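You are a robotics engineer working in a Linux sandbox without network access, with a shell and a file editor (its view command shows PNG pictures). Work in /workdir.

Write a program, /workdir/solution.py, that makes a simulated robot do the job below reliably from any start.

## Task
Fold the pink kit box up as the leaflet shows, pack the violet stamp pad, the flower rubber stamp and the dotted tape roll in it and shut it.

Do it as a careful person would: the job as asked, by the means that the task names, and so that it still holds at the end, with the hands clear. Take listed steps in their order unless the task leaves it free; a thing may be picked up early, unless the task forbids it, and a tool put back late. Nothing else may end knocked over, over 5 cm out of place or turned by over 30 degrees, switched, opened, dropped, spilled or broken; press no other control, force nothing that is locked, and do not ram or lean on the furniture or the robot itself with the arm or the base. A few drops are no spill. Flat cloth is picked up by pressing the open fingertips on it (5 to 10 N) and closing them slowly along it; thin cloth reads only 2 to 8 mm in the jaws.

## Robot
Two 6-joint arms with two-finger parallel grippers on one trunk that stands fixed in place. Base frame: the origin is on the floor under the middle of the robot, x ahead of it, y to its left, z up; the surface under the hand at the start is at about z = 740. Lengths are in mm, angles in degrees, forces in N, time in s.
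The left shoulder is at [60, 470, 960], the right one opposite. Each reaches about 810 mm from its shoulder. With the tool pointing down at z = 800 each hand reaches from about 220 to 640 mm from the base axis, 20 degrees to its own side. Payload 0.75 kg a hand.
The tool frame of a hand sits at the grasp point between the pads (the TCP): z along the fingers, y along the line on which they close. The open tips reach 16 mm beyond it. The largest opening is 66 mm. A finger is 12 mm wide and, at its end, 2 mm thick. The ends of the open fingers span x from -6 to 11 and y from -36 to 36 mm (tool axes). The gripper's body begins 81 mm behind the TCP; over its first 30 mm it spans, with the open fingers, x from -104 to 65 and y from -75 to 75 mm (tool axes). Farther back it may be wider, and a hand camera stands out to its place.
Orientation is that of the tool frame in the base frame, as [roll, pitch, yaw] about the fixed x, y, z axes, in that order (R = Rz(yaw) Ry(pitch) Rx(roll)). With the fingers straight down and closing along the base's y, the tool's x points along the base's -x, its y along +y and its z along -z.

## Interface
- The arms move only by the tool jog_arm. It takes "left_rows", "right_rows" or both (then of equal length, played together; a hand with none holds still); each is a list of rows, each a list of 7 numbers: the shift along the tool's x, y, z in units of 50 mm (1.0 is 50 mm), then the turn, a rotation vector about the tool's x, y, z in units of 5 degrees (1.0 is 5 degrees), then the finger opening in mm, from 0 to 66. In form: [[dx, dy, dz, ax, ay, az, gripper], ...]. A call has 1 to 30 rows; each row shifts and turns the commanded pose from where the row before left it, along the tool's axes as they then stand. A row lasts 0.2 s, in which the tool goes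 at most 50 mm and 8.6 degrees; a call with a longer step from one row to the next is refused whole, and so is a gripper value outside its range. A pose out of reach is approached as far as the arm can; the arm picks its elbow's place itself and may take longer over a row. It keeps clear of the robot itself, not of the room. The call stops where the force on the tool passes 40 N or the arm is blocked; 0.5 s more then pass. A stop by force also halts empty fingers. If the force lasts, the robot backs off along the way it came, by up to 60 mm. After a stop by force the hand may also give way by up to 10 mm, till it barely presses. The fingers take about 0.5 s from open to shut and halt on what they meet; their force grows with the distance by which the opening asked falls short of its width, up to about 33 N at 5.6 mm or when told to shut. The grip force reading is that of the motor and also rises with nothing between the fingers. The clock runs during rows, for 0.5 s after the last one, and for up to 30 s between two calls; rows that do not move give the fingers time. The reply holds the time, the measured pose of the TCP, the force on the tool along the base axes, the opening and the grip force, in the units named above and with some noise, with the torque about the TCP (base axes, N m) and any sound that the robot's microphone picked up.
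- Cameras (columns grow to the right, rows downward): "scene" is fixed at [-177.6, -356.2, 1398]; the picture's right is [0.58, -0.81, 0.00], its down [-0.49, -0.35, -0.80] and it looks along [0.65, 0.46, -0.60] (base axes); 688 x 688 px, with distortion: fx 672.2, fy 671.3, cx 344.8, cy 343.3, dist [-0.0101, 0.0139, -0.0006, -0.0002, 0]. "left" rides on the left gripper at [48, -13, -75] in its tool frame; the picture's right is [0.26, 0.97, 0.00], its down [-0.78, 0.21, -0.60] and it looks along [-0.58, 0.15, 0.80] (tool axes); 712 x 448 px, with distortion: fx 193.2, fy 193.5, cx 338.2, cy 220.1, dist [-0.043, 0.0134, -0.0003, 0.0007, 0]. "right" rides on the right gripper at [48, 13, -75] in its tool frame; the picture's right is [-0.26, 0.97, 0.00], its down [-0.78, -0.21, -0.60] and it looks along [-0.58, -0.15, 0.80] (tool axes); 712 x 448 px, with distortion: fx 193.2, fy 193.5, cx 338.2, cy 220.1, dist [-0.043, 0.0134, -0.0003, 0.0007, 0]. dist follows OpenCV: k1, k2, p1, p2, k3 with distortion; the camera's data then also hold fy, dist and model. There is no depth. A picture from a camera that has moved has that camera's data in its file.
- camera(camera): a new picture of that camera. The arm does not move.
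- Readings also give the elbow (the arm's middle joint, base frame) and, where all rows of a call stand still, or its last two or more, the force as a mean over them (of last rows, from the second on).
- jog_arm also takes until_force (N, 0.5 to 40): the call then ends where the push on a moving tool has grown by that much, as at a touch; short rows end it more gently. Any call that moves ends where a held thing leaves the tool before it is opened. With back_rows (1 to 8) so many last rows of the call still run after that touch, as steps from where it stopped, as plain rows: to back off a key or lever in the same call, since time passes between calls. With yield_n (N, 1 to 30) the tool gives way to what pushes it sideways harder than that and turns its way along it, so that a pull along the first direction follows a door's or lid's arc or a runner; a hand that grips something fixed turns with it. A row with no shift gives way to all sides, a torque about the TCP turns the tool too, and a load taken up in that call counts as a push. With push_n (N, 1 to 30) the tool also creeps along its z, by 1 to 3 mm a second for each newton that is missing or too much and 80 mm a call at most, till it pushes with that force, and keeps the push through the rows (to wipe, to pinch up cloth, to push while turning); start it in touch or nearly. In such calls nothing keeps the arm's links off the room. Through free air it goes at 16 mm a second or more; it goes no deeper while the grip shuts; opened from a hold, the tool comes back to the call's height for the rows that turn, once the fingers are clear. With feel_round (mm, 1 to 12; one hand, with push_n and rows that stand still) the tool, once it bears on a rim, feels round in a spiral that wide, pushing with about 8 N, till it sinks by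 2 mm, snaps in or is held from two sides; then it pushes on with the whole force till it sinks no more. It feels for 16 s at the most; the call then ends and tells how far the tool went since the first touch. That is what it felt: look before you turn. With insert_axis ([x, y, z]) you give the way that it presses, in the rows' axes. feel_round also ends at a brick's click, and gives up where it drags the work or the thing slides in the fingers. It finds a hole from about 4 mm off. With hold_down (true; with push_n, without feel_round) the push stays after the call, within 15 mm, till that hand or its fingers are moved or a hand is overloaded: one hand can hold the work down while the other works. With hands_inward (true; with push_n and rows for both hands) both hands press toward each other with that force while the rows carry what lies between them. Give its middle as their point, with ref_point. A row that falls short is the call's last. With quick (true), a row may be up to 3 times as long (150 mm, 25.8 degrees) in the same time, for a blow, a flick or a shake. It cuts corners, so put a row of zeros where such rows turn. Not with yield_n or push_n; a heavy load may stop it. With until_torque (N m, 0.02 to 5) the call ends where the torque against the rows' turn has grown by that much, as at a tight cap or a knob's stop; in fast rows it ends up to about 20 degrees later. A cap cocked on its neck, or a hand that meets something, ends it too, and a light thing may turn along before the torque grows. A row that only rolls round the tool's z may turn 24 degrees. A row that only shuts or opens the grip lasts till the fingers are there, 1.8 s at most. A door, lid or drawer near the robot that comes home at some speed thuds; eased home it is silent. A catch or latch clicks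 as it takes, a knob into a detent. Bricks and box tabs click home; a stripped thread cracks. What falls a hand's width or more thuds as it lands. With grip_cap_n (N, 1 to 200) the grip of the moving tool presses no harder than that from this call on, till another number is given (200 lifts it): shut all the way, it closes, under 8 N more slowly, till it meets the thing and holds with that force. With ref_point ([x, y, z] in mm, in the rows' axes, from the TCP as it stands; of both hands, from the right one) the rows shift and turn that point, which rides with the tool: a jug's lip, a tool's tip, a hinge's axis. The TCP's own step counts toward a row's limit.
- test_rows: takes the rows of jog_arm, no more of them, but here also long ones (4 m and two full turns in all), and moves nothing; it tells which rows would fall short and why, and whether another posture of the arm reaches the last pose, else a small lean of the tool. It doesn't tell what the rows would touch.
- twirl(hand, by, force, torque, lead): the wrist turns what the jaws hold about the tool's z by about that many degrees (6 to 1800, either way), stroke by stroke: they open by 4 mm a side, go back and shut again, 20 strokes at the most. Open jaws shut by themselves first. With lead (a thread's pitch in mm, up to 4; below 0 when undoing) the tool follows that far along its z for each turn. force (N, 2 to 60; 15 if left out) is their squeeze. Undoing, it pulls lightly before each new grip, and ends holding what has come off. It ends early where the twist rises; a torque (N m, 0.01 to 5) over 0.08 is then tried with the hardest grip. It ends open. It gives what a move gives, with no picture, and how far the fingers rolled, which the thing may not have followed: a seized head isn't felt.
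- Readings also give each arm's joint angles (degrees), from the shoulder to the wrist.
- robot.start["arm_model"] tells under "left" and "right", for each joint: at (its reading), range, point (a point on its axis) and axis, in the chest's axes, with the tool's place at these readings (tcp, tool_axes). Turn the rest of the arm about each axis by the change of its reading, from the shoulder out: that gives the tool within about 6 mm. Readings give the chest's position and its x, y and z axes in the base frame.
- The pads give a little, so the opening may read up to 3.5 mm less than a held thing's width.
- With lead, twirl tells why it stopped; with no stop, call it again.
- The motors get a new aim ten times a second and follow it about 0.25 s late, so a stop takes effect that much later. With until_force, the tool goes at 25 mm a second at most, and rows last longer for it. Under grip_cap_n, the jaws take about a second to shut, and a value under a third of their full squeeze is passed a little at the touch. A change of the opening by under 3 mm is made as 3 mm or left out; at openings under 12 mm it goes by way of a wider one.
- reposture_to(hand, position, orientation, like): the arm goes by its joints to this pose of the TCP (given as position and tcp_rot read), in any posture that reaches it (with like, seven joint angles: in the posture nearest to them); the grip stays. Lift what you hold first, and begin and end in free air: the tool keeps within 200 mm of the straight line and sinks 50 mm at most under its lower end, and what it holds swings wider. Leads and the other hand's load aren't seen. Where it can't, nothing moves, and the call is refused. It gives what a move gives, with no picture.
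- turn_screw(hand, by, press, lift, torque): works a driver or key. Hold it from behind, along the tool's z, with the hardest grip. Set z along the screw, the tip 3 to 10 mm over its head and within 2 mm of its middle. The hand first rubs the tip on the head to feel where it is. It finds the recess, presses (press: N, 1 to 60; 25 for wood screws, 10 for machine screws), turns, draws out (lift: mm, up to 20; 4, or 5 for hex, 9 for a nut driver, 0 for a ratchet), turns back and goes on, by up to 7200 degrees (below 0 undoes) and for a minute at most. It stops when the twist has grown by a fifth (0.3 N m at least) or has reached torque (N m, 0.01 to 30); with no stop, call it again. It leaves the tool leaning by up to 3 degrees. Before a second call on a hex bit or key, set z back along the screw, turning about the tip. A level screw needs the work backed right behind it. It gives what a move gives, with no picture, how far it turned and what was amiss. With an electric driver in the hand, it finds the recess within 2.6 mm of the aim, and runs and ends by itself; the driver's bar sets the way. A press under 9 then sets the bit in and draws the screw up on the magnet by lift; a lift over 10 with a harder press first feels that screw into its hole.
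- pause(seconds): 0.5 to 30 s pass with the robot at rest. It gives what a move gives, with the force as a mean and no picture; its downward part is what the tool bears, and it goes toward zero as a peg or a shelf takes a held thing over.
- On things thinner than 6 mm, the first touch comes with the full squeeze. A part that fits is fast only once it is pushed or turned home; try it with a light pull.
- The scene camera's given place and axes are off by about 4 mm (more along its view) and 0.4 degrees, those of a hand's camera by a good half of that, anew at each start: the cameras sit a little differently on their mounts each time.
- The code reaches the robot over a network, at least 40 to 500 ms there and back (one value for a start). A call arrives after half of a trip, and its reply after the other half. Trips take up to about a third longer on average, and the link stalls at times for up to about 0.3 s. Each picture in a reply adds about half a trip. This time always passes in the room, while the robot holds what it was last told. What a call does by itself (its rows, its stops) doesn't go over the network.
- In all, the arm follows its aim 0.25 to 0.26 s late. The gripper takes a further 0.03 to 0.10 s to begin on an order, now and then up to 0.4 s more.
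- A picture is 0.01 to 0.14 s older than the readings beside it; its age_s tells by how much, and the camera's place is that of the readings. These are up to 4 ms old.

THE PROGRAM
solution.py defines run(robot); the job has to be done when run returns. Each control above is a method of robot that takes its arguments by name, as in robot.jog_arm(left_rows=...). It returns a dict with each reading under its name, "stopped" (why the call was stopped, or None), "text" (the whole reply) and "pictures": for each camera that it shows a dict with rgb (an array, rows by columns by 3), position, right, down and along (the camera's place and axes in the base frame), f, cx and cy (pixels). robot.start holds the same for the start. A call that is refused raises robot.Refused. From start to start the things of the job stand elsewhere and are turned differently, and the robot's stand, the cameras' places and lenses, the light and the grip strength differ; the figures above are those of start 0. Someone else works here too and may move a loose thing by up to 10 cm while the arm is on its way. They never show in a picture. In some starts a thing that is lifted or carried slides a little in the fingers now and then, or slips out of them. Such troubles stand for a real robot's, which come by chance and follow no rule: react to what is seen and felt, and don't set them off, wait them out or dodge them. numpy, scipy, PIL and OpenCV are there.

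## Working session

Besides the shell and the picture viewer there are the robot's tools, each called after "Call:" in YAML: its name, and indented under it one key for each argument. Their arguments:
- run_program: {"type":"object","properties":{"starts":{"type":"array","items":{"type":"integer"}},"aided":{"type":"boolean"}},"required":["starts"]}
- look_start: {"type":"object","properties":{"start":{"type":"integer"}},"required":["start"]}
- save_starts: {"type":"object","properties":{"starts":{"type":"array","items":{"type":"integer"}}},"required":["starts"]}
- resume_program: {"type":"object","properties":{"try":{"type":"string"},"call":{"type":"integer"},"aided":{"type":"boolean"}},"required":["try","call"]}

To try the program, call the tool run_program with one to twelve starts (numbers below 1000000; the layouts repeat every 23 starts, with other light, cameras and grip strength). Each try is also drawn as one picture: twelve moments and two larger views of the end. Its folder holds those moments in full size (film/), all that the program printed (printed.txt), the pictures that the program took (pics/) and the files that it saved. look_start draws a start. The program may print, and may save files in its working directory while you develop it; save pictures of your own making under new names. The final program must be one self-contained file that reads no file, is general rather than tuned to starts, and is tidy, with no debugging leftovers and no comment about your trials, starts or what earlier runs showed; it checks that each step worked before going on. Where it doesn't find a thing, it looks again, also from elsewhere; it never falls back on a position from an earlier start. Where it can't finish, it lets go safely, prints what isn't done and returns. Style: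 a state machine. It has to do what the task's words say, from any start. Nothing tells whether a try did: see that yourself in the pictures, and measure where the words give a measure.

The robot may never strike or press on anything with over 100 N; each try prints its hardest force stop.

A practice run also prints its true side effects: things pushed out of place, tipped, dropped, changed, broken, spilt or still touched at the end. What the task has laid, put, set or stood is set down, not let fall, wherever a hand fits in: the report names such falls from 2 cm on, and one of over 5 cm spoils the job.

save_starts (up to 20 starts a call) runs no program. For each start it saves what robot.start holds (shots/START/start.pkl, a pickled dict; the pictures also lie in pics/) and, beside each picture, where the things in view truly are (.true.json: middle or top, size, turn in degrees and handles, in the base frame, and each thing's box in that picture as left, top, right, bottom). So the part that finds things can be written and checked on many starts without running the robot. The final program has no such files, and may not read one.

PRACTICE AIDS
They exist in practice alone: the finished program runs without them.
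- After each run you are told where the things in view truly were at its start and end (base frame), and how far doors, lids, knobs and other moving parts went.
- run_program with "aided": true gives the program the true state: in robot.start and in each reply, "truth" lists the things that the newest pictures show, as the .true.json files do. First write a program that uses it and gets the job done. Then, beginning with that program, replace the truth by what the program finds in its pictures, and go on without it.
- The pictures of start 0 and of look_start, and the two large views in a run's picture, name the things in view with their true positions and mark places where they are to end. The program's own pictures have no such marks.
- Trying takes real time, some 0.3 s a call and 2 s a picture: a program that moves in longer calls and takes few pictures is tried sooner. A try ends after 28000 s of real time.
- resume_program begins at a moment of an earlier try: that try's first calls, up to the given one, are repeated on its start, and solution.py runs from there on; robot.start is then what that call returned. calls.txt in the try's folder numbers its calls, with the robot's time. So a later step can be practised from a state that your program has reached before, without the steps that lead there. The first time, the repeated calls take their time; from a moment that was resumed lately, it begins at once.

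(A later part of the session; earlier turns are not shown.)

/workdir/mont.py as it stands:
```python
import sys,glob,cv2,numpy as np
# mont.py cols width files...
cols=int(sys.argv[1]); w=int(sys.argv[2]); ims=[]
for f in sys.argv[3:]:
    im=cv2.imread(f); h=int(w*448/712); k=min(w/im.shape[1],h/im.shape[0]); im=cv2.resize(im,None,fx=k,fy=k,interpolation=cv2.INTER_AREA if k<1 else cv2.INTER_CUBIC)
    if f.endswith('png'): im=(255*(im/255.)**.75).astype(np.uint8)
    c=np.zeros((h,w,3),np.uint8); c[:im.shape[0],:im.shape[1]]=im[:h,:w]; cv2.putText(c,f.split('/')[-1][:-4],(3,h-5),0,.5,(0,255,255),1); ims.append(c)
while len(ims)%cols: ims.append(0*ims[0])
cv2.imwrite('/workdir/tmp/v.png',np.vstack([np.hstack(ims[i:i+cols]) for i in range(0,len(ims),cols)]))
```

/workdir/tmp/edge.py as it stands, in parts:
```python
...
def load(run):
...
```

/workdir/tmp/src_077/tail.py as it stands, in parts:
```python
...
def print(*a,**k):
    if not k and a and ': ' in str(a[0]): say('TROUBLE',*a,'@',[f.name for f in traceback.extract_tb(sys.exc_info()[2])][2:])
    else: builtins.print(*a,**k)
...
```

```bash
cd /workdir && grep -n "" runs/077_start116/calls.txt | sed -n 596,662p | cut -d: -f2 | tr '\n' ';'; echo; ls runs/077_start116/pics | grep png | tail -24; ls runs/077_start116/film
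```

```text
596 1459.6 s jog_arm;597 1460.5 s jog_arm;598 1461.3 s jog_arm;599 1465.0 s jog_arm;600 1466.0 s jog_arm;601 1466.2 s camera;602 1468.5 s jog_arm;603 1469.8 s jog_arm;604 1476.2 s jog_arm;605 1506.9 s pause;606 1508.9 s jog_arm;607 1510.4 s jog_arm;608 1511.8 s jog_arm;609 1512.9 s jog_arm;610 1517.2 s jog_arm;611 1518.2 s jog_arm;612 1519.7 s jog_arm;613 1521.9 s jog_arm;614 1528.2 s jog_arm;615 1533.2 s jog_arm;616 1533.4 s camera;617 1535.8 s jog_arm;618 1535.9 s camera;619 1537.7 s jog_arm;620 1537.8 s camera;621 1543.7 s jog_arm;622 1548.9 s jog_arm;623 1550.2 s jog_arm;624 1550.3 s camera;625 1552.0 s jog_arm;626 1556.7 s jog_arm;627 1556.8 s camera;628 1558.8 s jog_arm;629 1560.7 s jog_arm;630 1560.8 s camera;631 1562.7 s jog_arm;632 1564.3 s jog_arm;633 1567.4 s jog_arm;634 1569.6 s jog_arm;635 1573.9 s jog_arm;636 1576.0 s jog_arm;637 1576.8 s jog_arm;638 1578.2 s jog_arm;639 1579.5 s jog_arm;640 1581.3 s jog_arm;641 1583.2 s jog_arm;642 1589.5 s jog_arm;643 1590.7 s jog_arm;644 1590.8 s camera;645 1592.5 s jog_arm;646 1596.9 s jog_arm;647 1597.0 s camera;648 1601.0 s jog_arm;649 1602.9 s jog_arm;650 1603.0 s camera;651 1605.0 s jog_arm;652 1606.9 s jog_arm;653 1611.5 s jog_arm;654 1612.4 s jog_arm;655 1614.0 s jog_arm;656 1616.3 s jog_arm;657 1622.5 s jog_arm;658 1627.8 s jog_arm;659 1629.1 s jog_arm;660 1629.2 s camera;661 1631.1 s jog_arm;662 1635.4 s jog_arm;
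642_left.png
644_left.png
657_left.png
673_left.png
675_left.png
677_left.png
681_right.png
684_right.png
687_right.png
702_right.png
705_right.png
708_right.png
718_right.png
722_right.png
728_right.png
732_right.png
738_right.png
743_right.png
749_right.png
753_right.png
759_right.png
763_right.png
769_right.png
773_right.png
00_0s.png
01_44s.png
02_105s.png
03_153s.png
04_221s.png
05_333s.png
06_543s.png
07_818s.png
08_1017s.png
09_1200s.png
10_1507s.png
11_1751s.png
```

```bash
cd /workdir && cat src/3_rig.py
```

```text
# ---------------------------------------------------------------- driving the soft arms

STIFFNESS = np.array([73, 276, 260, 62, 100, 60.])      # of the joints, N m per radian
PARK = {'left': pose(pointing(-20, 0), [280, 400, 1020]), 'right': pose(pointing(20, 0), [280, -400, 1020])}
FULL_GRIP = 200


def lead(q, way):
    """How far the command has to lead joints that move the given ways, for friction and sag."""
    out = UPPER_ARM[0] * np.cos(q[1]) + UPPER_ARM[1] * np.sin(q[1])
    friction = np.array([.22, .36 + .0017 * abs(out), .48, .13, .13, .13])
    return rad(friction * way + [0, -.1 - .0007 * out, -.07, 0, 0, 0])


class Arm:
    """What an arm was last told: the commanded pose, and the joints, grip and push that were meant."""

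    def __init__(self, hand, reading):
        self.hand, self.grip = hand, float(np.clip(reading[hand + '_gripper_width'], 0, 66))
        self.start_over(reading)

    def start_over(self, reading):
        self.command, self.goal, self.push = read_pose(reading, self.hand), self.joints(reading), ZERO
        self.pull, self.way, self.run = self.goal, np.zeros(6), np.zeros(6)

    def joints(self, reading):
        coarse, fine = read_joints(reading, self.hand), ik(self.hand, read_pose(reading, self.hand))
        return fine if fine is not None and np.abs(fine - coarse).max() < .005 else coarse

    def command_for(self, q, push):
        """The pose to ask for so that the arm gets to q and its fingertips push with the given force."""
        T, points, axes = chain(self.hand, q)
        pull = q + np.cross(axes, app(T, [0, 0, 16]) - points) @ push / 1000 / STIFFNESS
        moved = np.abs(pull - self.pull) > rad(.04)
        way = np.where(moved, np.sign(pull - self.pull), self.way)
        self.run = np.where(way == self.way, self.run, 0) + np.abs(pull - self.pull) * moved
        self.way, self.pull = way, np.where(moved, pull, self.pull)
        return fk(self.hand, pull + lead(q, way))

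    def learn(self, reading):
        """After a move through free air: puts the joints' miss down to our record of the command."""
        miss = self.goal - self.joints(reading)
        if np.abs(miss[[3, 5]]).max() > rad(.8):
            miss[[3, 5]] = miss[[3, 5]].sum() / 2 * np.cos(self.goal[4])
        miss = .8 * np.where(self.run > rad(.1), miss, 0)
        self.command = self.command @ inv(fk(self.hand, self.goal)) @ fk(self.hand, self.goal - miss)
        self.pull = self.pull - miss


class Rig:
    """The robot and all that is known of the scene. Poses here are true ones, not the arms' readings."""

    def __init__(self, robot):
        self.robot, self.reading, self.tracker = robot, robot.start, Tracker()
        self.arms = {hand: Arm(hand, robot.start) for hand in HANDS}
        self.gains = {hand: np.ones(3) for hand in HANDS}
        self.table, self.items = None, kit_items()
        self.clicks, self.holder = 0, None

    def now(self, hand):
        return self.tracker.true_pose(hand, read_joints(self.reading, hand), read_pose(self.reading, hand))

    def aim(self, hand):
        return fk(hand, self.arms[hand].goal + self.tracker.offsets(hand))

    def miss(self, hand):
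        return app(self.now(hand), PAD) - app(self.aim(hand), PAD)

    def opening(self, hand):
        return self.reading[hand + '_gripper_width']

    def pressing(self, hand):
        return self.arms[hand].push.any()

    def parked(self, hand):
        return bool(norm(self.aim(hand)[:3, 3] - PARK[hand][:3, 3]) < 40)

    def angle(self, name):
        return self.tracker.angles()[name]

    def joints(self, hand, T):
        q = ik(hand, T)
        if q is None or q[4] < rad(6):
            raise Trouble(f'a place is out of the {hand} hand\'s reach')
        return q - self.tracker.offsets(hand)

    def play(self, tracks, free=False, restarts=4, **options):
        """Runs tracks (hand: rows of joints, grip and push) of the same length together."""
        steps, last = [], {hand: self.arms[hand].command for hand in tracks}
        for i in range(len(next(iter(tracks.values())))):
            new = {hand: self.arms[hand].command_for(track[i][0], track[i][2]) for hand, track in tracks.items()}
            moves = [inv(last[hand]) @ new[hand] for hand in tracks]
            parts = 1 + int(max(max(norm(D[:3, 3]) / 49, deg(norm(turn_of(D[:3, :3]))) / 8.4) for D in moves))
            steps += [(i, {hand: between(last[hand], new[hand], (j + 1) / parts) for hand in tracks})
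                      for j in range(parts)]
            last = new
        for first in range(0, len(steps), 30):
            batch, rows = steps[first:first + 30], {hand + '_rows': [] for hand in tracks}
            for (i, step), hand in product(batch, tracks):
                arm = self.arms[hand]
                D = inv(arm.command) @ step[hand]
                arm.command, (arm.goal, arm.grip, arm.push) = step[hand], tracks[hand][i]
                rows[hand + '_rows'].append(np.r_[D[:3, 3] / 50, deg(turn_of(D[:3, :3])) / 5, arm.grip].tolist())
            self.take(self.robot.jog_arm(**rows, **options))
            for hand in tracks:
                if hand + ' hand out of reach' in self.reading['text']:
                    self.arms[hand].command = read_pose(self.reading, hand)
            why = self.reading['stopped']
            if why:                 # a stop puts both arms' commands where the hands are
                held = {hand: (arm.goal, arm.grip, arm.push) for hand, arm in self.arms.items() if self.pressing(hand)}
                for arm in self.arms.values():
                    arm.start_over(self.reading)
                if 'left the tool' not in why or not restarts:
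                    raise Trouble('a move was stopped')
                row = re.search(r'row (\d+)', why)
                i = batch[min(int(row.group(1)), len(batch)) - 1 if row else -1][0]
                rest = {hand: track[i:] for hand, track in tracks.items()}
                still = {hand: [row] * len(next(iter(rest.values()))) for hand, row in held.items()}
                return self.play({**still, **rest}, free, restarts - 1, **options)
        for hand in tracks:
            astray = norm(self.miss(hand)) > 35
            if (norm(self.reading[hand + '_ft_force']) < 20 if astray else free) and not self.pressing(hand):
                self.arms[hand].learn(self.reading)
            if astray:
                raise Trouble(f'the {hand} hand is held back')

    def take(self, reading):
        self.reading = reading
        self.clicks += sum(line.count('click') for line in reading['text'].splitlines() if line.startswith('heard'))

    def follow(self, hand, path, **options):
        """Runs a path: rows of pose, grip and push."""
        self.play({hand: [(self.joints(hand, T), grip, push) for T, grip, push in path]}, **options)

    def go(self, hand, *goals, grip=None, push=ZERO, step=15, **options):
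        """Goes in straight lines through the poses, easing into the last."""
        poses, A = [], self.aim(hand)
        for k, B in enumerate(goals):
            length = norm(A[:3, 3] - B[:3, 3])
            n = int(np.ceil(max(length / step, deg(norm(turn_of(A[:3, :3].T @ B[:3, :3]))) / 6, 1)))
            shares = list(np.arange(1, n + 1) / n)
            if k == len(goals) - 1 and length / n > 5:
                shares.insert(-1, 1 - .3 / n)
            poses += [between(A, B, t) for t in shares]
            A = B
        self.follow(hand, [(T, self.arms[hand].grip if grip is None else grip, push) for T in poses], **options)

    def jaws(self, hand, grip, rows=3, cap=FULL_GRIP):
        self.follow(hand, [(self.aim(hand), grip, ZERO)] * rows, grip_cap_n=cap)

    def swing(self, hand, T, grip=None):
        """A track to the pose that is straight in the joints."""
        arm, q = self.arms[hand], self.joints(hand, T)
        n = max(1, int(np.ceil((np.abs(q - arm.goal) / rad([3, 3, 3, 6, 6, 7])).max())))
        return [(arm.goal + (q - arm.goal) * t / n, arm.grip if grip is None else grip, ZERO)
                for t in [*range(1, n), n - .4, n - .1, n]]

    def settle(self, hand, tries=2):
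        arm = self.arms[hand]
        for _ in range(tries):
            if norm(self.miss(hand)) > .7:
                arm.pull, arm.run = arm.joints(self.reading), np.zeros(6)
                self.play({hand: [(arm.goal, arm.grip, arm.push)]}, free=True)

    def wait(self, seconds):
        self.take(self.robot.pause(seconds=seconds))

    def snap(self, hand):
        """A new picture. Exposure wavers, so where it is washed out, the best of several."""
        pictures = []
        while len(pictures) < 12 and all(washed_out(picture) > .21 for picture in pictures):
            pictures.append(self.robot.camera(camera=hand)['pictures'][hand])
        return View(hand, min(pictures, key=washed_out), self.reading, self.gains[hand], self.parked(OTHER[hand]))

    def see(self, hand, slide=1.5):
        """Corrects the box's place from where the hand is."""
        self.tracker.loosen(slide)
        view = self.snap(hand)
        if not self.tracker.update(view) and self.tracker.has_moved(view):
            raise Trouble('the box is not where it was')


# ---------------------------------------------------------------- choosing poses

def hand_balls(hand, opening):
    """Balls (x, y, z, radius) that fill the hand's body and then its fingers, in tool axes."""
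    camera = -15 if hand == 'left' else 15
    balls = [(x, y, z, 12) for x in (-13, 18) for y in (-63, -32, 0, 32, 63) for z in (-93, -105)]
    balls += [(55, camera, -86, 15), (38, camera, -98, 10)] + [(0, 0, z, 32) for z in (-135, -165, -200)]
    balls += [(x, y, z, 15) for x in (-45, -68, -89) for y in (-11, 11) for z in (-107, -127)]
    finger = ((-11, 17, -45, 12), (9, 17, -45, 12), (0, 20, -68, 14), (-5, 11, -20, 8), (7, 11, -20, 8))
    balls += [(x, side * (opening / 2 + y), z, r) for side in (-1, 1) for x, y, z, r in finger]
    return np.array(balls, float)


def arm_balls(hand, q, opening):
    """Balls that fill the hand and the forearm; the last 15 are the fingers' and the forearm's."""
    (T, points, _), balls = chain(hand, q), hand_balls(hand, opening)
    forearm = [[*(points[3] + t * (points[2] - points[3])), 36] for t in (.15, .35, .55, .8, 1)]
    return np.r_[np.c_[app(T, balls[:, :3]), balls[:, 3]], forearm]


def arm_now(rig, hand):
    return arm_balls(hand, read_joints(rig.reading, hand) + rig.tracker.offsets(hand), rig.opening(hand))


def swept(rig, hand, path):
    return np.concatenate([arm_balls(hand, rig.joints(hand, T) + rig.tracker.offsets(hand), opening)
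                           for T, opening, *_ in path])


def gap(A, B):
    return (norm(A[:, None, :3] - B[None, :, :3], axis=2) - A[:, None, 3] - B[None, :, 3]).min()


def card_gap(poses, balls):
    gaps = []
    for name, T in poses.items():
        p = app(inv(T), balls[:, :3])
        beyond = np.maximum(np.maximum(RIMS[name].min(0) - p, p - RIMS[name].max(0)), 0)
        gaps.append((norm(beyond, axis=1) - balls[:, 3]).min() - HALF)
    return min(gaps)


def room_gap(rig, balls):
    """The least distance to the table, the robot's stand and the leaflet, which leans away."""
    x, z, r = balls[:, 0], balls[:, 2], balls[:, 3]
    gaps = np.minimum(z - TABLE, np.hypot(np.maximum(x - 178, 0), np.maximum(z - 835, 0)))
    if rig.table:
        gaps = np.minimum(gaps, plan_value(rig.table.to_leaflet, balls[:, :2]) + .25 * (z - TABLE))
    return (gaps - r).min()


def comfort(q):
    """1 or more well away from the joints' limits and a straight wrist or elbow; 0 at the least that works."""
    d = deg(q)
    return min((d[4] - 13) / 14, (122 - d[4]) / 10, (d[2] - 28) / 22, (170 - d[2]) / 10, (68 - d[1]) / 8,
               (125 - abs(d[3])) / 25, (168 - abs(d[5])) / 15)


def rate(rig, hand, path, avoid=None, fingers_clear=False):
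    """Rates rows of pose, opening and panels to keep off (or None): about 1 if easy, under 0 if not to be done."""
    marks = []
    for T, opening, panels in path:
        q = ik(hand, T)
        if q is None:
            return -9
        marks.append(comfort(q - rig.tracker.offsets(hand) * [1, 1, 1, 0, 1, 0]))
        if marks[-1] < 0:
            return marks[-1] - 1
        balls = arm_balls(hand, q, opening)
        marks.append((room_gap(rig, balls) - 1) / 8)
        if panels:
            marks.append((card_gap(panels, balls if fingers_clear else balls[:-15]) - 3) / 12)
        if avoid is not None:
            marks.append((gap(balls, avoid) - 4) / 20)
    return min(min(marks), 1) + .02 * min(np.mean(marks), 3)


def choose(options, rating, cost, purpose):
    """The option with the best rating less its cost."""
    best, top, mark = None, -np.inf, -9
    for option in sorted(options, key=lambda o: cost(*o)):
        if 1.06 - cost(*option) <= top:
            break
        value = rating(*option)
        if value - cost(*option) > top:
            best, top, mark = option, value - cost(*option), value
    if mark < -.6:
        raise Trouble('there is no way to ' + purpose)
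    return best


# ---------------------------------------------------------------- plain moves and looks

def above_all(rig, hand, T):
    """The pose, raised if need be to the height at which a hand travels, and then drawn in to stay in reach."""
    top = max(850, 50 + max(points[:, 2].max() for points in outlines(rig.tracker.poses())))
    if T[2, 3] > top - 1:
        return T
    high = up(T, top - T[2, 3])
    x, y, z = app(high, [0, 0, -WRIST]) - shoulder(hand)
    return pose(p=np.array([x, y, 0]) * min(np.sqrt(580 ** 2 - z ** 2) / np.hypot(x, y) - 1, 0)) @ high


def rise(rig, hand):
    high = above_all(rig, hand, rig.aim(hand))
    if high[2, 3] > rig.aim(hand)[2, 3]:
        rig.go(hand, high, step=25)


def park(rig, *hands):
    for hand in hands:
        if not rig.parked(hand):
            rise(rig, hand)
            rig.play({hand: rig.swing(hand, PARK[hand])}, free=True)


def travel(rig, hand, T, grip):
    """Goes over the top of the box to the pose; an idle other hand makes way."""
    rise(rig, hand)
    high, other = above_all(rig, hand, T), arm_now(rig, OTHER[hand])
    way = [q + rig.tracker.offsets(hand) for q, _, _ in rig.swing(hand, high) + rig.swing(hand, T)[-1:]]
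    if not rig.pressing(OTHER[hand]) and min(gap(arm_balls(hand, q, 66), other) for q in way) < 60:
        park(rig, OTHER[hand])
    rig.play({hand: rig.swing(hand, high, grip)}, free=True)
    if high[2, 3] > T[2, 3]:
        rig.go(hand, T, step=25, free=True)


def touch(rig, hand, R, place, tip, force):
    """Comes down on the place until the tip stalls, and presses; gives how much higher the tip stands."""
    goal = at(R, place, tip)
    rig.go(hand, up(goal, 3), step=6)
    height = app(rig.now(hand), tip)[2] - place[2]
    for depth in np.arange(1, -10, -2.):
        rig.go(hand, up(goal, depth))
        before, height = height, app(rig.now(hand), tip)[2] - place[2]
        if before - height < .7 and height - depth > 1.2:
            rig.go(hand, up(goal, height), push=DOWN * force)
            return height
    raise Trouble('a fingertip found nothing to press on')


def hold(rig, hand, spots, path, panels=None, force=24):
    """Presses the box down on one of the spots (panel, x, y), clear of the other hand's path."""
    avoid, poses, grip = swept(rig, OTHER[hand], path), rig.tracker.poses(), 12

    def contact(k, toward, tilt, roll):
        R = pointing(toward, tilt) @ Rz(rad(roll))
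        return R, app(poses[spots[k][0]], [*spots[k][1:], HALF]), lowest_tip(R, grip)

    def rating(*option):
        T = at(*contact(*option))
        return rate(rig, hand, [(T, grip, panels or poses), (T, grip, poses), (up(T, 60), grip, None)], avoid)
    bearings = np.arange(0, 121, 30) * (-1 if hand == 'left' else 1)
    option = choose(product(range(len(spots)), bearings, (10, 20, 30, 40), (0, 180)), rating,
                    lambda k, toward, tilt, roll: tilt / 300 + k / 100, 'hold the box down')
    travel(rig, hand, up(at(*contact(*option)), 12), grip)
    rig.holder = hand
    touch(rig, hand, *contact(*option), force)


def unhold(rig, hand, height=20):
    T = rig.aim(hand)
    rig.go(hand, T)
    rig.go(hand, up(T, height), step=8)


def look_down(rig, hand, target, across, distance):
    """A picture of the target from above, with its long side along the given direction."""
    b, poses = rad(bearing(hand, target)), rig.tracker.poses()
    avoid = arm_now(rig, OTHER[hand]) if rig.pressing(OTHER[hand]) else None

    def vantage(tilt, flip, twist, farther):
        R = turn(rad(tilt) * np.array([np.sin(b), -np.cos(b), 0])) @ fingers_down(Rz(rad(flip + twist)) @ across)
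        return at(R, target, np.array([48, 0, -75]) + (distance + farther) * np.array([-.14, 0, .99]))
    option = choose(product((0, 10, 20, 30, 40), (0, 180), (0, -25, 25), (0, 40, 80, -40)),
                    lambda *o: rate(rig, hand, [(up(vantage(*o), dz), 66, poses) for dz in (0, -15)], avoid, True),
                    lambda tilt, flip, twist, farther: tilt / 120 + abs(twist) / 150 + abs(farther) / 250, 'look')
    travel(rig, hand, vantage(*option), 66)
    return rig.snap(hand)


def inspect(rig, hand, spots, axis, distance, hinges=None):
    """Looks down on spots of the blank, finds the box again and measures the hinges (name: range)."""
    tracker, hinges = rig.tracker, hinges or {}
    for attempt in range(3):
        box = tracker.box()
        views = [look_down(rig, hand, app(box, [*spot, 0]), box[:3, axis], distance + 50 * attempt) for spot in spots]
        before = tracker.x.copy(), tracker.P.copy()
        tracker.match(views, hinges)
        if any([tracker.update(view) for view in views]):
            return views[0]
        tracker.x, tracker.P = before
        if attempt and not rig.pressing(OTHER[hand]):
            find_box(rig, hand, hinges)
    raise Trouble('the box does not look as it should')


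def find_box(rig, hand, hinges=None, fingers=False):
    """Searches the table for the box, from one place after another."""
    tracker = rig.tracker
    x, y = np.clip(tracker.box()[:2, 3], [350, -100], [450, 150])
    for dx, dy in (0, 40), (70, 0), (-60, 0), (0, -100), (0, 150):
        view = look_down(rig, hand, np.array([x + dx, y + dy, TABLE]), [0, 1, 0], 350)
        before = tracker.x.copy(), tracker.P.copy()
        tracker.search(view)
        tracker.match([view], hinges or {})
        tracker.loosen(10)
        if tracker.update(view, fingers) and view.fit > .65:
            return view
        tracker.x, tracker.P = before
    raise Trouble('the box is not to be found')
```

```bash
cd /workdir && P=runs/077_start116/pics; python3 mont.py 2 712 $P/702_right.png $P/705_right.png $P/708_right.png $P/718_right.png $P/722_right.png $P/728_right.png; cat $P/708_right.json; sed -n '/^class Item/,$p' src/2_vision.py
```

```text
{"position": [555.6, -206.1, 872.8], "right": [-0.8783, 0.4688, 0.0936], "down": [0.2644, 0.3133, 0.9121], "along": [0.3983, 0.8259, -0.3992], "f": 193.2, "cx": 338.2, "cy": 220.1, "fy": 193.5, "dist": [-0.043, 0.0134, -0.0003, 0.0007, 0], "model": "radial", "age_s": 0.039}class Item:
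    """A thing to pack: its size as it lies, its place and turn, and its place in the box."""

    def __init__(self, name, size, is_colour, slot, is_round=False):
        self.name, self.is_colour, self.slot = name, is_colour, slot
        self.flat_size = self.size = size
        self.is_round, self.place, self.set_down = is_round, None, False

    def pose(self):
        return flat_pose(*self.place, TABLE)

    def corners(self, place=None, size=None):
        length, width, height = size or self.size
        if self.is_round and length == width:
            rim = [(length / 2 * np.cos(a), width / 2 * np.sin(a)) for a in np.arange(16) * np.pi / 8]
        else:
            rim = [(x * length / 2, y * width / 2) for x, y in ((1, 1), (-1, 1), (-1, -1), (1, -1))]
        T = flat_pose(*(self.place if place is None else place), TABLE)
        return app(T, [(x, y, z) for z in (0, height) for x, y in rim])

    def footprint(self):
        corners = self.corners()
        return corners[:len(corners) // 2]

    def radius(self):
        return norm(self.footprint()[0, :2] - self.place[:2])

    def find(self, view, camera, table, region, screens):
        """Looks for the item in a region of the plan, but not on the screens (outlines). Gives how well it
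        was seen, its place and its size."""
        own = self.is_colour(view) & (view.paint(camera, screens) == 0)
        others = (is_violet(view) | is_yellow(view) | is_wood(view)) & ~own
        ground = (view.card > .5) & ~own | table.is_bare(view.red, view.warm)
        votes = np.float32(own) - ground - (others if self.is_colour is is_wood else 0)
        blob = cv2.blur(view.from_above(camera, np.float32(own) - .5 * others, TABLE + 15), (11, 11)) * region
        blob *= cv2.blur(view.from_above(camera, ground, TABLE + 15), (27, 27)) > .3
        if blob.max() < .15:
            return 0, None, None

        def cover(place, size, layer=votes):
            hull = cv2.convexHull(np.float32(project(view.lens, camera, self.corners(place, size))))
            mask = cv2.fillConvexPoly(np.zeros(own.shape, np.uint8), np.int32(np.round(hull * 16)), 1, shift=4)
            return total_under(layer, mask)
        length, width, height = self.flat_size
        xy, fits = PLAN[np.unravel_index(blob.argmax(), blob.shape)], []
        for size, weight in (self.flat_size, 1), ((length, height, width), .85):
            turns = not (self.is_round and size == self.flat_size)
            for yaw in (0, 45, 90, 135) if turns else (0,):
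                place, score = climb(lambda p: cover(p, size), [*xy, yaw], [6, 6, 16 * turns], 5)
                fits.append((score * weight, tuple(place), size))
        _, place, size = max(fits)
        if plan_value(np.float32(region), [place[:2]])[0] < .5:
            return 0, None, None
        pixels = project(view.lens, camera, self.corners(place, size))
        whole = (pixels > 0).all() and (pixels < own.shape[::-1]).all()
        share = cover(place, size) / (cover(place, size, np.ones_like(votes)) + 1)
        return share * (1 if whole else .5), np.array(place), size


def kit_items():
    return [Item('stamp pad', (70, 46, 17), is_violet, (0, 3)),
            Item('rubber stamp', (42, 42, 19), is_wood, (-54, 3)),
            Item('tape roll', (45, 45, 18), is_yellow, (52, 3), is_round=True)]
```

View /workdir/tmp/v.png

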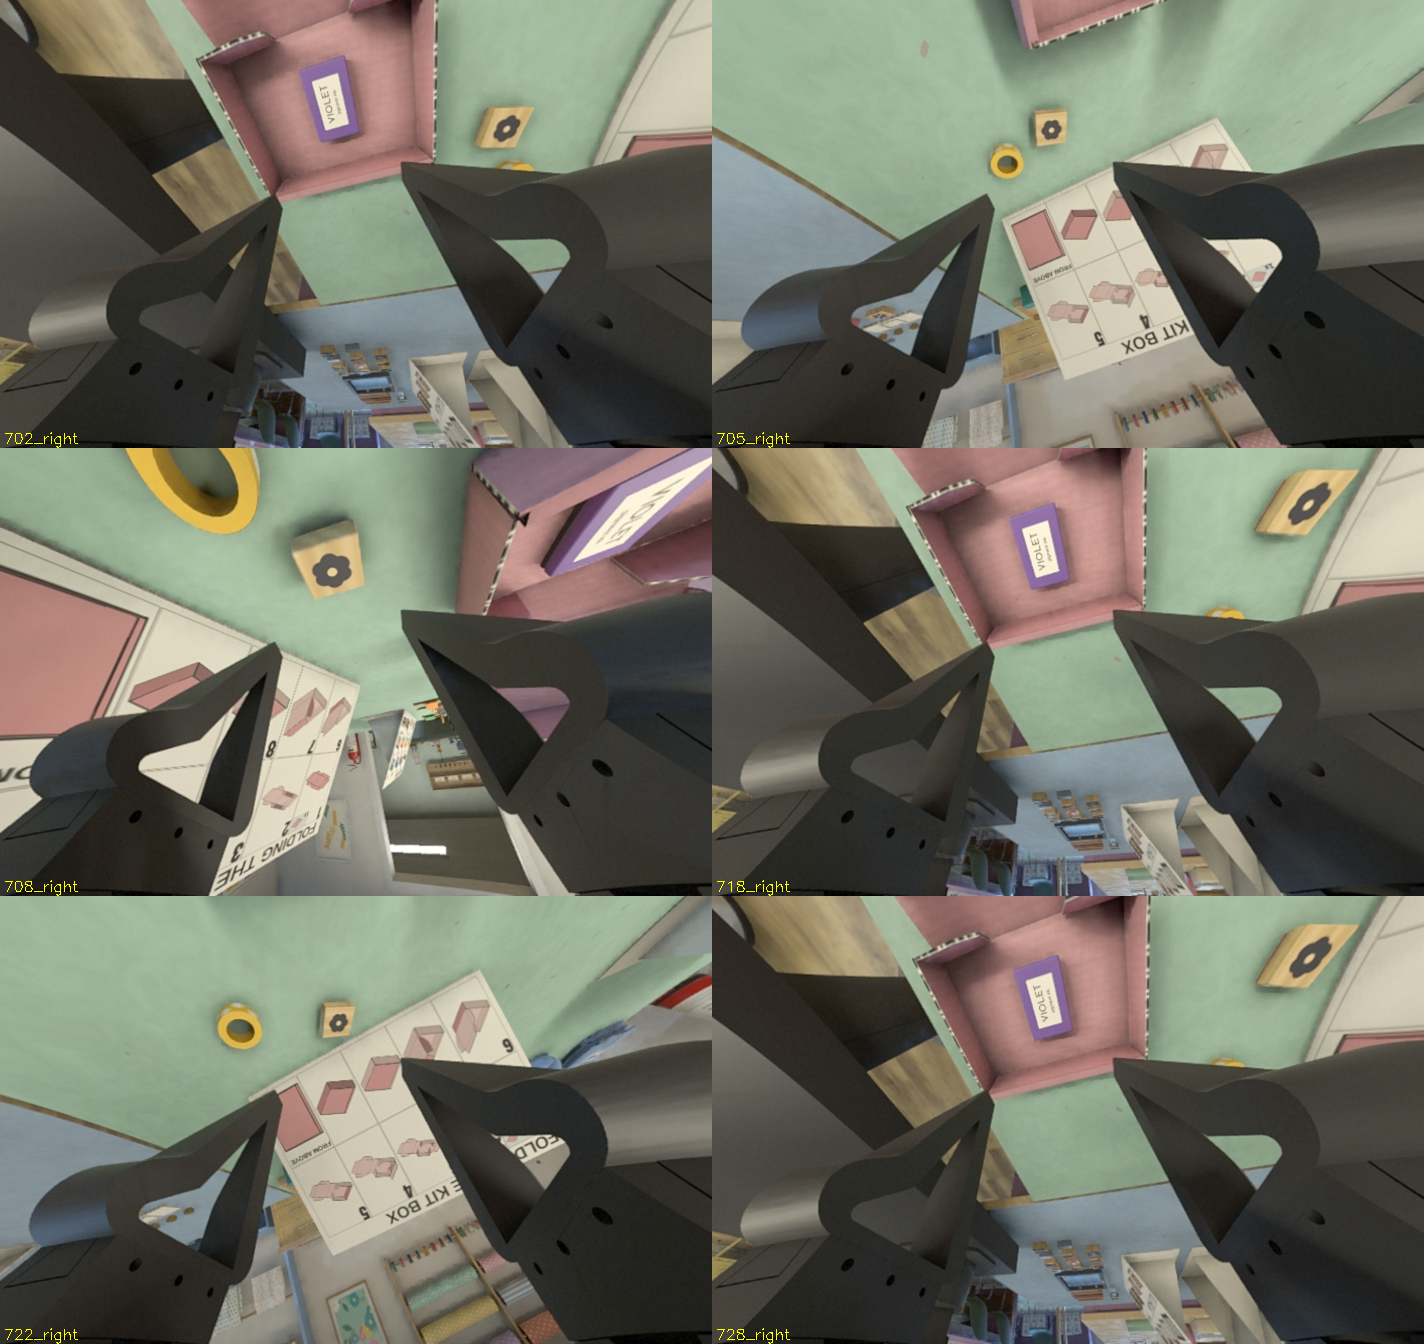

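```bash
cd /workdir && cat tmp/air4.py | head -50; grep -n "^def \|^class " src/1_geometry.py src/2_vision.py | cut -c1-110; sed -n '/^def lowest_tip/,/^$/p;/^def pointing/,/^$/p;/^def bearing/,/^$/p;/^def fingers_down/,/^$/p' src/1_geometry.py; sed -n '/^class Table/,/^def is_/p' src/2_vision.py; grep -n "^PLAN\|^TIP\|^WRIST\|^PAD\|^TABLE" src/*.py
```

```text
import prog
from air import *
import sys
from multiprocessing import Pool
class Done(Exception): pass
def ch(options,rating,cost,purpose):
    o=max(options,key=lambda o:rating(*o)-cost(*o)); raise Done(o,rating(*o))
prog.choose=ch
rig.angle=lambda n: rig.tracker.angles()[n]
def one(seed):
    r=np.random.default_rng(seed); x,y,yaw,back=r.uniform(384,420),r.uniform(-105,-49),r.uniform(-5,5),r.uniform(38,48)
    rig.tracker=Tracker(); setup(y,back,r.uniform(-4,3),x); rig.tracker.place(flat_pose(x,y,yaw,0)); rig.tracker.x[:6]=rad(r.normal(size=6)*[1,1,1,2,2,2]); s='%d %d %2d %d'%(x,y,yaw,back); ms=[]
    for n in LID_PARTS:
        try: prog.twist_lid_part(rig,'left',n,LID_PARTS[n]['grips'],LID_PARTS[n]['tops'][0])
        except Done as d: s+=' | %s %.1f'%(d.args[0],d.args[1]); ms.append(d.args[1])
        rig.tracker.expect(n,88,1); rig.tracker.expect('flap',-3,1)
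    return ms,s
res=Pool(4).map(one,range(200)); M=np.array([m for m,_ in res]); print(np.round(np.percentile(M,[0,5,25,50],axis=0),1))
for m,s in sorted(res,key=lambda e:min(e[0]))[:12]: print(s)
print(Counter(s.split('|')[k].split(')')[0] for _,s in res for k in (1,2,3)))
src/1_geometry.py:21:class Trouble(Exception):
src/1_geometry.py:38:def turn(vector):
src/1_geometry.py:42:def turn_of(R):
src/1_geometry.py:46:def Rx(a):
src/1_geometry.py:50:def Ry(a):
src/1_geometry.py:54:def Rz(a):
src/1_geometry.py:58:def unit(v):
src/1_geometry.py:62:def pose(R=np.eye(3), p=ZERO):
src/1_geometry.py:68:def flat_pose(x, y, yaw, z):
src/1_geometry.py:72:def yaw_of(T):
src/1_geometry.py:76:def inv(T):
src/1_geometry.py:80:def app(T, points):
src/1_geometry.py:84:def up(T, height):
src/1_geometry.py:88:def at(R, place, point):
src/1_geometry.py:93:def between(A, B, t):
src/1_geometry.py:97:def fingers_down(closing):
src/1_geometry.py:102:def pointing(bearing, tilt, roll=0):
src/1_geometry.py:107:def lowest_tip(R, opening, side=0):
src/1_geometry.py:115:def shoulder(hand):
src/1_geometry.py:119:def bearing(hand, place):
src/1_geometry.py:123:def chain(hand, q):
src/1_geometry.py:136:def fk(hand, q):
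src/1_geometry.py:140:def ik(hand, T):
src/1_geometry.py:156:def read_pose(reading, hand):
src/1_geometry.py:161:def read_joints(reading, hand):
src/1_geometry.py:167:def mirrored(outline):
src/1_geometry.py:203:def panel_poses(box, angles):
src/1_geometry.py:212:def crease(poses, name):
src/1_geometry.py:219:def radial(angle):
src/1_geometry.py:225:def lineage(name):
src/1_geometry.py:229:def subdivided(outline, parts=5):
src/1_geometry.py:239:def outlines(poses):
src/1_geometry.py:243:def inside(outline, xy):
src/1_geometry.py:251:def hidden(poses, eye, points):
src/2_vision.py:9:def project(lens, camera, points):
src/2_vision.py:21:def sample(image, pixels, order=1):
src/2_vision.py:25:def peaks(profiles, places):
src/2_vision.py:33:def climb(score, start, steps, halvings):
src/2_vision.py:48:def on_plan(shapes):
src/2_vision.py:57:def plan_value(layer, points):
src/2_vision.py:61:def distance_to(mask):
src/2_vision.py:65:def unclipped(rgb):
src/2_vision.py:74:def washed_out(picture):
src/2_vision.py:78:class View:
src/2_vision.py:117:def total_under(layer, mask):
src/2_vision.py:131:def edge_samples():
src/2_vision.py:146:def twists(frame, x, states):
src/2_vision.py:155:def edge_rows(frame, points, slopes, motions):
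src/2_vision.py:160:def edge_pixels(view, camera, points, tangents):
src/2_vision.py:169:class Tracker:
src/2_vision.py:378:class Table:
src/2_vision.py:405:def is_violet(view):
src/2_vision.py:409:def is_yellow(view):
src/2_vision.py:413:def is_wood(view):
src/2_vision.py:417:class Item:
src/2_vision.py:476:def kit_items():
def fingers_down(closing):
    y = unit([closing[0], closing[1], 0])
    return np.stack([np.cross(y, DOWN), y, DOWN], 1)

def pointing(bearing, tilt, roll=0):
    """Tool axes with the fingers tilted from straight down toward the bearing."""
    return Rz(rad(bearing)) @ Ry(rad(90 - tilt)) @ Rx(rad(roll)) @ TOOL_AXES

def lowest_tip(R, opening, side=0):
    """The lowest point of the fingertips, or of the one on the given side, in tool axes."""
    def lowest(values, axis):
        return values.mean() if abs(R[2, axis]) < .02 else values[np.argmin(values * R[2, axis])]
    ys = np.array([side] if side else [-1, 1]) * opening / 2
    return np.array([lowest(np.array([-6., 11]), 0), lowest(ys, 1), TIP])

def bearing(hand, place):
    return deg(np.arctan2(place[1] - shoulder(hand)[1], place[0] - shoulder(hand)[0]))

class Table:
    """A plan of the table top: how far it goes, and where other things stand on it."""

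    def __init__(self, tracker, views):
        card = on_plan(outlines(tracker.poses()))
        ring = ~card & (distance_to(card) < 30)
        layers = [[view.from_above(tracker.camera(view), layer * (1 - view.dark), TABLE)
                   for layer in (1, view.red, view.warm, view.light / view.level)] for view in views]
        seen, red, warm, light = np.moveaxis(np.array(layers), 1, 0)
        seen = seen > .99
        self.hue = np.median(red[seen & ring]), np.median(warm[seen & ring])
        bare = (seen & self.is_bare(red, warm)).any(0) | card
        bare = cv2.morphologyEx(bare.astype(np.uint8), cv2.MORPH_OPEN, np.ones((3, 3)))
        parts = cv2.connectedComponents(bare, connectivity=4)[1]
        hull = cv2.convexHull(np.argwhere((parts == np.median(parts[card])) & ~card)[:, ::-1].astype(np.int32))
        self.top = cv2.fillConvexPoly(np.zeros_like(bare), hull, 1) > 0
        self.taken = cv2.morphologyEx(np.uint8(self.top & (bare == 0)), cv2.MORPH_OPEN, np.ones((3, 3))) > 0
        self.edge = np.median(PLAN_X[self.top[:, np.abs(PLAN_Y - 50) < 200].argmax(0)])
        white = (seen & (np.abs(red - .01) < .025) & (np.abs(warm - .03) < .04) & (light > .8)).any(0)
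        white &= (bare == 0) & (PLAN[..., 0] > self.edge + 150) & (distance_to(self.top) < 60)
        patches = cv2.connectedComponents(cv2.morphologyEx(np.uint8(white), cv2.MORPH_OPEN, np.ones((8, 8))))[1]
        self.to_leaflet = distance_to((patches > 0) & (np.bincount(patches.ravel())[patches] > 250))

    def is_bare(self, red, warm):
        return (np.abs(red - self.hue[0]) < .028) & (np.abs(warm - self.hue[1]) < .035)


def is_violet(view):
src/1_geometry.py:31:TABLE = 740.
src/1_geometry.py:32:TIP = 16.9                          # from the TCP to the fingertips
src/1_geometry.py:33:PAD = np.array([2.5, 0, TIP])       # the middle of the shut fingertips
src/2_vision.py:5:PLAN_X, PLAN_Y = np.arange(120, 780, CELL), np.arange(-600, 600, CELL)
src/2_vision.py:6:PLAN = np.stack(np.meshgrid(PLAN_X, PLAN_Y, indexing='ij'), -1)
```

```bash
cd /workdir && cat src/tail.py; cat build.py; cat tmp/ed.py; cat tmp/s.sh
```

```text
# ======== DEV ONLY
import pickle, time, traceback, builtins, functools
LOG=[]; OUT=open('dev.txt','w'); G={'calls':0,'truth':{},'depth':0,'t':0}
def say(*a): print(G['calls'],*a,file=OUT,flush=True)
def short(n): return ''.join(w[0] for w in n.split())
def tname(n): return n.replace('pink kit box ','').replace('lid wing','wing').replace('lid flap','flap')
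class Spy:
    def __init__(s,robot): s.robot=robot; s.start=robot.start; s.Refused=robot.Refused
    def __getattr__(s,name):
        def call(**kw):
            if G['calls']>MAXC: raise SystemExit
            r=getattr(s.robot,name)(**kw); G['calls']+=1; G['t']=r.get('time',G['t'])
            if name=='camera':
                G['truth']={tname(t['name']):t for t in r.get('truth',[])}
                cv2.imwrite(f'c{G["calls"]:04d}.jpg',r['pictures'][kw['camera']]['rgb'][...,::-1],[1,97,cv2.IMWRITE_JPEG_SAMPLING_FACTOR,cv2.IMWRITE_JPEG_SAMPLING_FACTOR_444])
            else:
                if r['stopped']: say('STOP',r['stopped'][:70])
                for l in r['text'].splitlines():
                    if l.startswith('heard'): say(l[:60])
                LOG.append(dict(call=G['calls'],r={k:v for k,v in r.items() if k not in('pictures','truth')}))
            return r
        return call
def wrap_fn(owner,name,after):
    f=getattr(owner,name) if owner else globals()[name]
    @functools.wraps(f)
    def g(*a,**k):
        out=f(*a,**k); after(out,*a,**k); return out
    setattr(owner,name,g) if owner else globals().__setitem__(name,g)
def overlay(tr,v,name):
    im=np.uint8(255*np.clip(v.rgb[...,::-1]/255,0,1)**.8)
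    for P in outlines(tr.poses()): cv2.polylines(im,[np.int32(project(v.lens,tr.camera(v),P)*16)],True,(255,80,0),1,cv2.LINE_AA,4)
    cv2.imwrite(name,im)
_update=Tracker.update
def update(tr,v,fingers=False):
    e=dict(call=G['calls'],hand=v.hand,lens={k:x for k,x in v.lens.items() if k!='rgb'},r=G['rig'].reading,gains=G['rig'].gains[v.hand],x=tr.x.copy(),P=tr.P.copy(),truth=G['truth'])
    e['r']={k:x for k,x in e['r'].items() if k not in('pictures','truth')}
    ok=_update(tr,v,fingers); LOG.append(e); overlay(tr,v,f'v{G["calls"]:04d}.jpg')
    if v.fit<.7: say('fit',v.hand,round(v.fit,2))
    return ok
Tracker.update=update
def tru(n): return G['truth'].get(n,{}).get('now')
def after_inspect(v,rig,hand,spot,axis,d,hinges=None):
    b=rig.tracker.box(); t=G['truth'].get('pink kit box')
    say(' insp',[int(x) for x in (*b[:2,3],yaw_of(b))],'' if hinges or not t else (*t['centre'][:2],t['yaw']),*[f'{short(n)} {rig.angle(n):.0f}/{tru(n)}' for n in hinges or {}])
wrap_fn(None,'inspect',after_inspect)
wrap_fn(None,'pry',lambda ok,rig,*a,**k:say(' pry'))
wrap_fn(None,'sweep',lambda _,rig,hand,name,*a:say(' sweep',round(a[4])))
wrap_fn(None,'move_item',lambda h,rig,item,goal,*a:say(' moved',item.name,h,np.round(goal[:2])))
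FULL={'stamp pad':'violet stamp pad','rubber stamp':'flower rubber stamp','tape roll':'dotted tape roll'}
def after_find(out,item,view,*a):
    t=G['truth'].get(FULL[item.name]); LOG.append(dict(call=G['calls'],item=item.name,out=out,camera=a[0],lens={k:x for k,x in view.lens.items() if k!='rgb'},gains=G['rig'].gains[view.hand],truth=t))
    if out[0]>.1 and (not t or out[0]<.4 or out[2]!=item.flat_size or norm(out[1][:2]-t['centre'][:2])>14): say(' item?',item.name,round(out[0],2),np.round(out[1]),out[2][2],t and (t['centre'],t['yaw'],t['tilt']))
wrap_fn(Item,'find',after_find)
_choose=choose
def choose(options,rating,cost,purpose):
    o=_choose(options,rating,cost,purpose); m=rating(*o)
    if m<.3: say(' tight',purpose,np.array(o).tolist(),round(m,2))
    return o
def print(*a,**k):
    if not k and a and ': ' in str(a[0]): say('TROUBLE',*a,'@',[f.name for f in traceback.extract_tb(sys.exc_info()[2])][2:])
    else: builtins.print(*a,**k)
import sys
def probe(rig,tag,cams=('right',)):
    t={}
    for c in cams: rig.robot.camera(camera=c); t.update(G['truth'])
    r=rig.reading
    say(' P',tag,*[f"{short(n)}={e['now']:.0f}" for n,e in sorted(t.items()) if 'now' in e and any(k in n for k in PROBE[1:])],*[f"{h[0]}:F{np.round(r[h+'_ft_force']).astype(int).tolist()}m{np.round(rig.miss(h)).astype(int).tolist()}g{r[h+'_gripper_width']:.0f}" for h in PROBEH])
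_follow=Rig.follow
def follow(rig,hand,path,**o):
    if PROBE and any(f.name in PROBE[0].split('+') for f in traceback.extract_stack()[-3:-1]) and len(path)>2:
        for i in range(0,len(path),CHUNK): _follow(rig,hand,path[i:i+CHUNK],**o); probe(rig,i+CHUNK,PROBEC)
    else: _follow(rig,hand,path,**o)
Rig.follow=follow
_play=Rig.play
def play(rig,tracks,*a,**o):
    _play(rig,tracks,*a,**o); st=[f.name for f in traceback.extract_stack()]
    for fns,keys in PLAYP:
        hit=[n for n in st if n in fns.split('+')]
        if hit and not {'travel','park','inspect','touch','settle'}&set(st) and ('push_lid' not in hit or 'shut' in st):
            rig.robot.camera(camera='scene'); t=G['truth']; r=rig.reading; b=t.get('pink kit box')
            say(' Q',hit[-1],*[f"{short(n)}={e['now']:.0f}" for n,e in sorted(t.items()) if 'now' in e and any(k in n for k in keys.split(','))],b and np.round(b['centre'][:2]).astype(int).tolist(),*[f"{h[0]}:F{np.round(r[h+'_ft_force']).astype(int).tolist()}m{np.round(rig.miss(h)).astype(int).tolist()}" for h in tracks]); break
Rig.play=play
PLAYP=[]; MAXC=1700; BORROW=None; STATE=None
CHUNK=4; PROBEH=('right',); PROBEC=('scene','right')
def staged(name,f):
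    def g(rig,*a):
        if name==UNTIL: raise KeyboardInterrupt
        robot,rig.robot=rig.robot,None; rig.reading={k:x for k,x in rig.reading.items() if k not in('pictures','truth')}
        pickle.dump(dict(rig.__dict__,state=name,arms={h:x.__dict__ for h,x in rig.arms.items()},tracker=rig.tracker.__dict__,table=rig.table and rig.table.__dict__,items=[(i.place,i.size) for i in rig.items]),open(f'm{G["calls"]}.pkl','wb')); rig.robot=robot
        say('==',name,round(G['t'])); f(rig,*a)
    return g
for _n,(_f,*_a) in STATES.items(): STATES[_n]=(staged(_n,_f),*_a)
def run(robot):
    rig=G['rig']=Rig(Spy(robot)); state='survey'
    if RESUME:
        ds=[(pickle.load(open(f'/workdir/runs/{r}/m{c}.pkl','rb')),int(c)) for r,c in RESUME]
        d,G['calls']=min(ds,key=lambda e:abs(e[0]['reading']['time']-robot.start['time'])); state=d.pop('state'); d.pop('robot')
        for h,x in d.pop('arms').items(): rig.arms[h].__dict__.update(x)
        rig.tracker.__dict__.update(d.pop('tracker')); t=d.pop('table')
        if t: rig.table=Table.__new__(Table); rig.table.__dict__.update(t)
        for i,(p,s) in zip(rig.items,d.pop('items')): i.place,i.size=p,s
        rig.__dict__.update(d); say('resumed')
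        state=STATE or state
        if BORROW:
            rig.reading=robot.start; rig.arms={h:Arm(h,robot.start) for h in HANDS}; t={}
            for c in ('scene','left','right'): rig.robot.camera(camera=c); t.update(G['truth'])
            b=t['pink kit box']; rig.tracker.place(flat_pose(*b['centre'][:2],b['yaw'],0)); rig.tracker.loosen(3)
            for n in HINGES:
                if n in t: rig.tracker.expect(n,t[n]['now'],1 if t[n]['now']>3 else .01)
            say('borrowed',*[f"{short(n)}={e['now']:.0f}" for n,e in sorted(t.items()) if 'now' in e]); state=BORROW
            for h in HANDS: rig.go(h,up(rig.aim(h),8),up(rig.aim(h),4),free=True)
    try: work(rig,state)
    except KeyboardInterrupt: staged(UNTIL+' ',lambda r:None)(rig); d=pickle.load(open(f'm{G["calls"]}.pkl','rb')); d['state']=UNTIL; pickle.dump(d,open(f'm{G["calls"]}.pkl','wb'))
    except SystemExit: say('ABORT')
    except Exception: say(traceback.format_exc()[-600:]); raise
    finally: pickle.dump(LOG,open('log.pkl','wb'))
import sys,glob
# build.py final | build.py [until=STATE] [resume=RUN:CALL,...] [probe=fn+fn,key,key] [x=python]
s=''.join(open(f).read() for f in sorted(glob.glob('/workdir/src/[0-9]_*.py'))); open('/workdir/tmp/prog.py','w').write(s)
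o=dict(a.split('=',1) for a in sys.argv[1:] if '=' in a)
if 'final' not in sys.argv:
    r=o.get('resume'); p=o.get('probe'); s+=open('/workdir/src/tail.py').read()+f"UNTIL={o.get('until')!r}; RESUME={[e.split(':') for e in r.split(',')] if r else None!r}; PROBE={p and p.split(',')!r}\n"+o.get('x','')+'\n'
open('/workdir/solution.py','w').write(s); compile(s,'solution.py','exec'); print(len(s.splitlines()),'lines')
def sub(f,a,b,n=1):
    import glob
    p=glob.glob(f'/workdir/src/{f}*')[0]; s=open(p).read(); assert s.count(a)==n,(f,s.count(a),a[:60]); open(p,'w').write(s.replace(a,b))
def cut(f,a,b,new):
    "replaces from a up to (not including) b; b None: to the end"
    import glob
    p=glob.glob(f'/workdir/src/{f}*')[0]; s=open(p).read(); assert s.count(a)==1,(f,s.count(a),a[:60]); i=s.index(a); j=s.index(b,i+1) if b else len(s); open(p,'w').write(s[:i]+new+s[j:])
#!/bin/bash
# compact dev.txt: s.sh RUN [fromcall] [tocall]
awk -v a=${2:-0} -v b=${3:-99999} '$1>=a && $1<=b' /workdir/runs/$1/dev.txt | grep -v " Q " | sed -e 's/ @ \[.*//' -e 's/fold the //' -e 's/  */ /g' -e 's/, /,/g' -e 's/\.0\b//g' | awk '{ if ($2=="==") {printf "\n%s", $0} else { if ($2=="insp") {$1="";$2=""}; printf " |%s", $0} } END {print ""}' | sed 's/|  */| /g' | cut -c1-${W:-420}
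```

```bash
cd /workdir && cat tmp/air.py | head -30; ls shots | wc -l; python3 - <<'E'
import json,glob
rows={}
for d in glob.glob('/workdir/shots/*'):
    s=int(d.split('/')[-1]); 
    for f in glob.glob(d+'/pics/*.true.json')+glob.glob(d+'/*.true.json'):
        t=json.load(open(f)); t=t if isinstance(t,list) else t.get('things',t)
        for e in t:
            if e['name'] in('violet stamp pad','flower rubber stamp','dotted tape roll') or 'leaflet' in e['name']: rows.setdefault(s%23,{})[e['name'].split()[-1]]=[int(x) for x in e.get('centre',e.get('top'))[:2]]+[int(e.get('yaw',0))]
for k in sorted(rows): print(k,rows[k])
E
```

```text
from prog import *
import types
class R: pass
rig=R(); rig.tracker=Tracker(); rig.table=None
def setup(y,back,lid,x=397):
    rig.tracker.place(flat_pose(x,y,0,0)); rig.tracker.expect_all({**LOCKED,'left back ear':87,'right back ear':87,'back wall':back,'lid':lid,'flap':12},1)
if __name__=='__main__':
  for x in 397,410:
   for y in -100,-82,-40:
    for back,lid in (48,4),(52,13):
        setup(y,back,lid,x); print(x,y,back,lid)
        for name,way in ('left wing',-1),('right wing',1):
            F=rig.tracker.crease(name); out=[]
            for tau in 0,25:
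              for side in 1,-1:
                path=[(at(across(F,90-a,way*(90-tau),side),app(F,27*radial(a)[0]+[0,way*219,0]),PAD),3,None) for a in (np.linspace(0,120,7) if tau else [0])]
                out.append((tau,side,float(round(rate(rig,'left',path),2))))
            print('  ',name,out, np.round(path[0][0][:3,2],2))
        F=rig.tracker.crease('flap'); out=[]
        for tilt in -60,-45,-30,0,30,45,60:
            best=0
            for side in 1,-1:
              for a in range(12,130,6):
                if rate(rig,'left',[(at(across(F,90-a,tilt,side),app(F,20*radial(a)[0]),PAD),3,None)])<.2: break
                best=max(best,a)
            out.append((tilt,best))
        print('   flap',out)
80
0 {'pad': [320, -96, 113], 'stamp': [472, -64, 50], 'roll': [525, -204, 72]}
1 {'pad': [397, -254, 99], 'stamp': [592, -123, -104], 'roll': [618, -196, 80]}
2 {'pad': [312, -181, -14], 'stamp': [508, -218, -102], 'roll': [413, -328, -96]}
3 {'pad': [494, -183, -4], 'stamp': [468, -32, 159], 'roll': [546, -16, 24], 'leaflet': [553, -955, -90]}
4 {'pad': [444, -259, 48], 'stamp': [455, -347, 93], 'roll': [534, -282, 161]}
5 {'pad': [439, -271, -97], 'stamp': [359, -169, -69], 'roll': [459, -158, 148]}
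6 {'pad': [342, -351, -14], 'stamp': [475, -371, 63], 'roll': [421, -194, 96]}
7 {'pad': [584, -258, 163], 'stamp': [446, -246, -15], 'roll': [315, -192, -94]}
8 {'pad': [390, -134, -143], 'stamp': [498, -317, -27], 'roll': [562, -237, 20]}
9 {'pad': [406, -178, 25], 'stamp': [509, -76, 58], 'roll': [316, -140, -28]}
10 {'pad': [361, -235, -129], 'stamp': [267, -116, 64], 'roll': [534, -255, -63]}
11 {'pad': [498, -129, -95], 'stamp': [318, -84, -134], 'roll': [600, -32, 99]}
12 {'pad': [501, -151, 145], 'stamp': [326, -60, -150], 'roll': [603, -151, 173]}
13 {'pad': [335, -175, 166], 'stamp': [525, -268, 137], 'roll': [439, -157, 105]}
14 {'pad': [471, -299, -111], 'stamp': [364, -185, 26], 'roll': [495, -175, -4]}
15 {'pad': [375, -139, -142], 'stamp': [532, -222, -42], 'roll': [605, -101, -45]}
16 {'pad': [396, -212, 149], 'stamp': [362, -319, 25], 'roll': [560, -146, -110]}
17 {'pad': [366, -375, -32], 'stamp': [513, -232, 23], 'roll': [354, -202, -28]}
18 {'pad': [595, -175, 33], 'stamp': [465, -238, 149], 'roll': [504, -157, 160]}
19 {'pad': [521, -292, -50], 'stamp': [330, -351, 14], 'roll': [324, -252, -59]}
20 {'pad': [282, -230, -71], 'stamp': [435, -236, 83], 'roll': [392, -381, 99]}
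21 {'pad': [334, -285, -4], 'stamp': [417, -256, -177], 'roll': [486, -372, -4]}
22 {'pad': [423, -130, -103], 'stamp': [558, -77, 12], 'roll': [518, -209, -138]}
```

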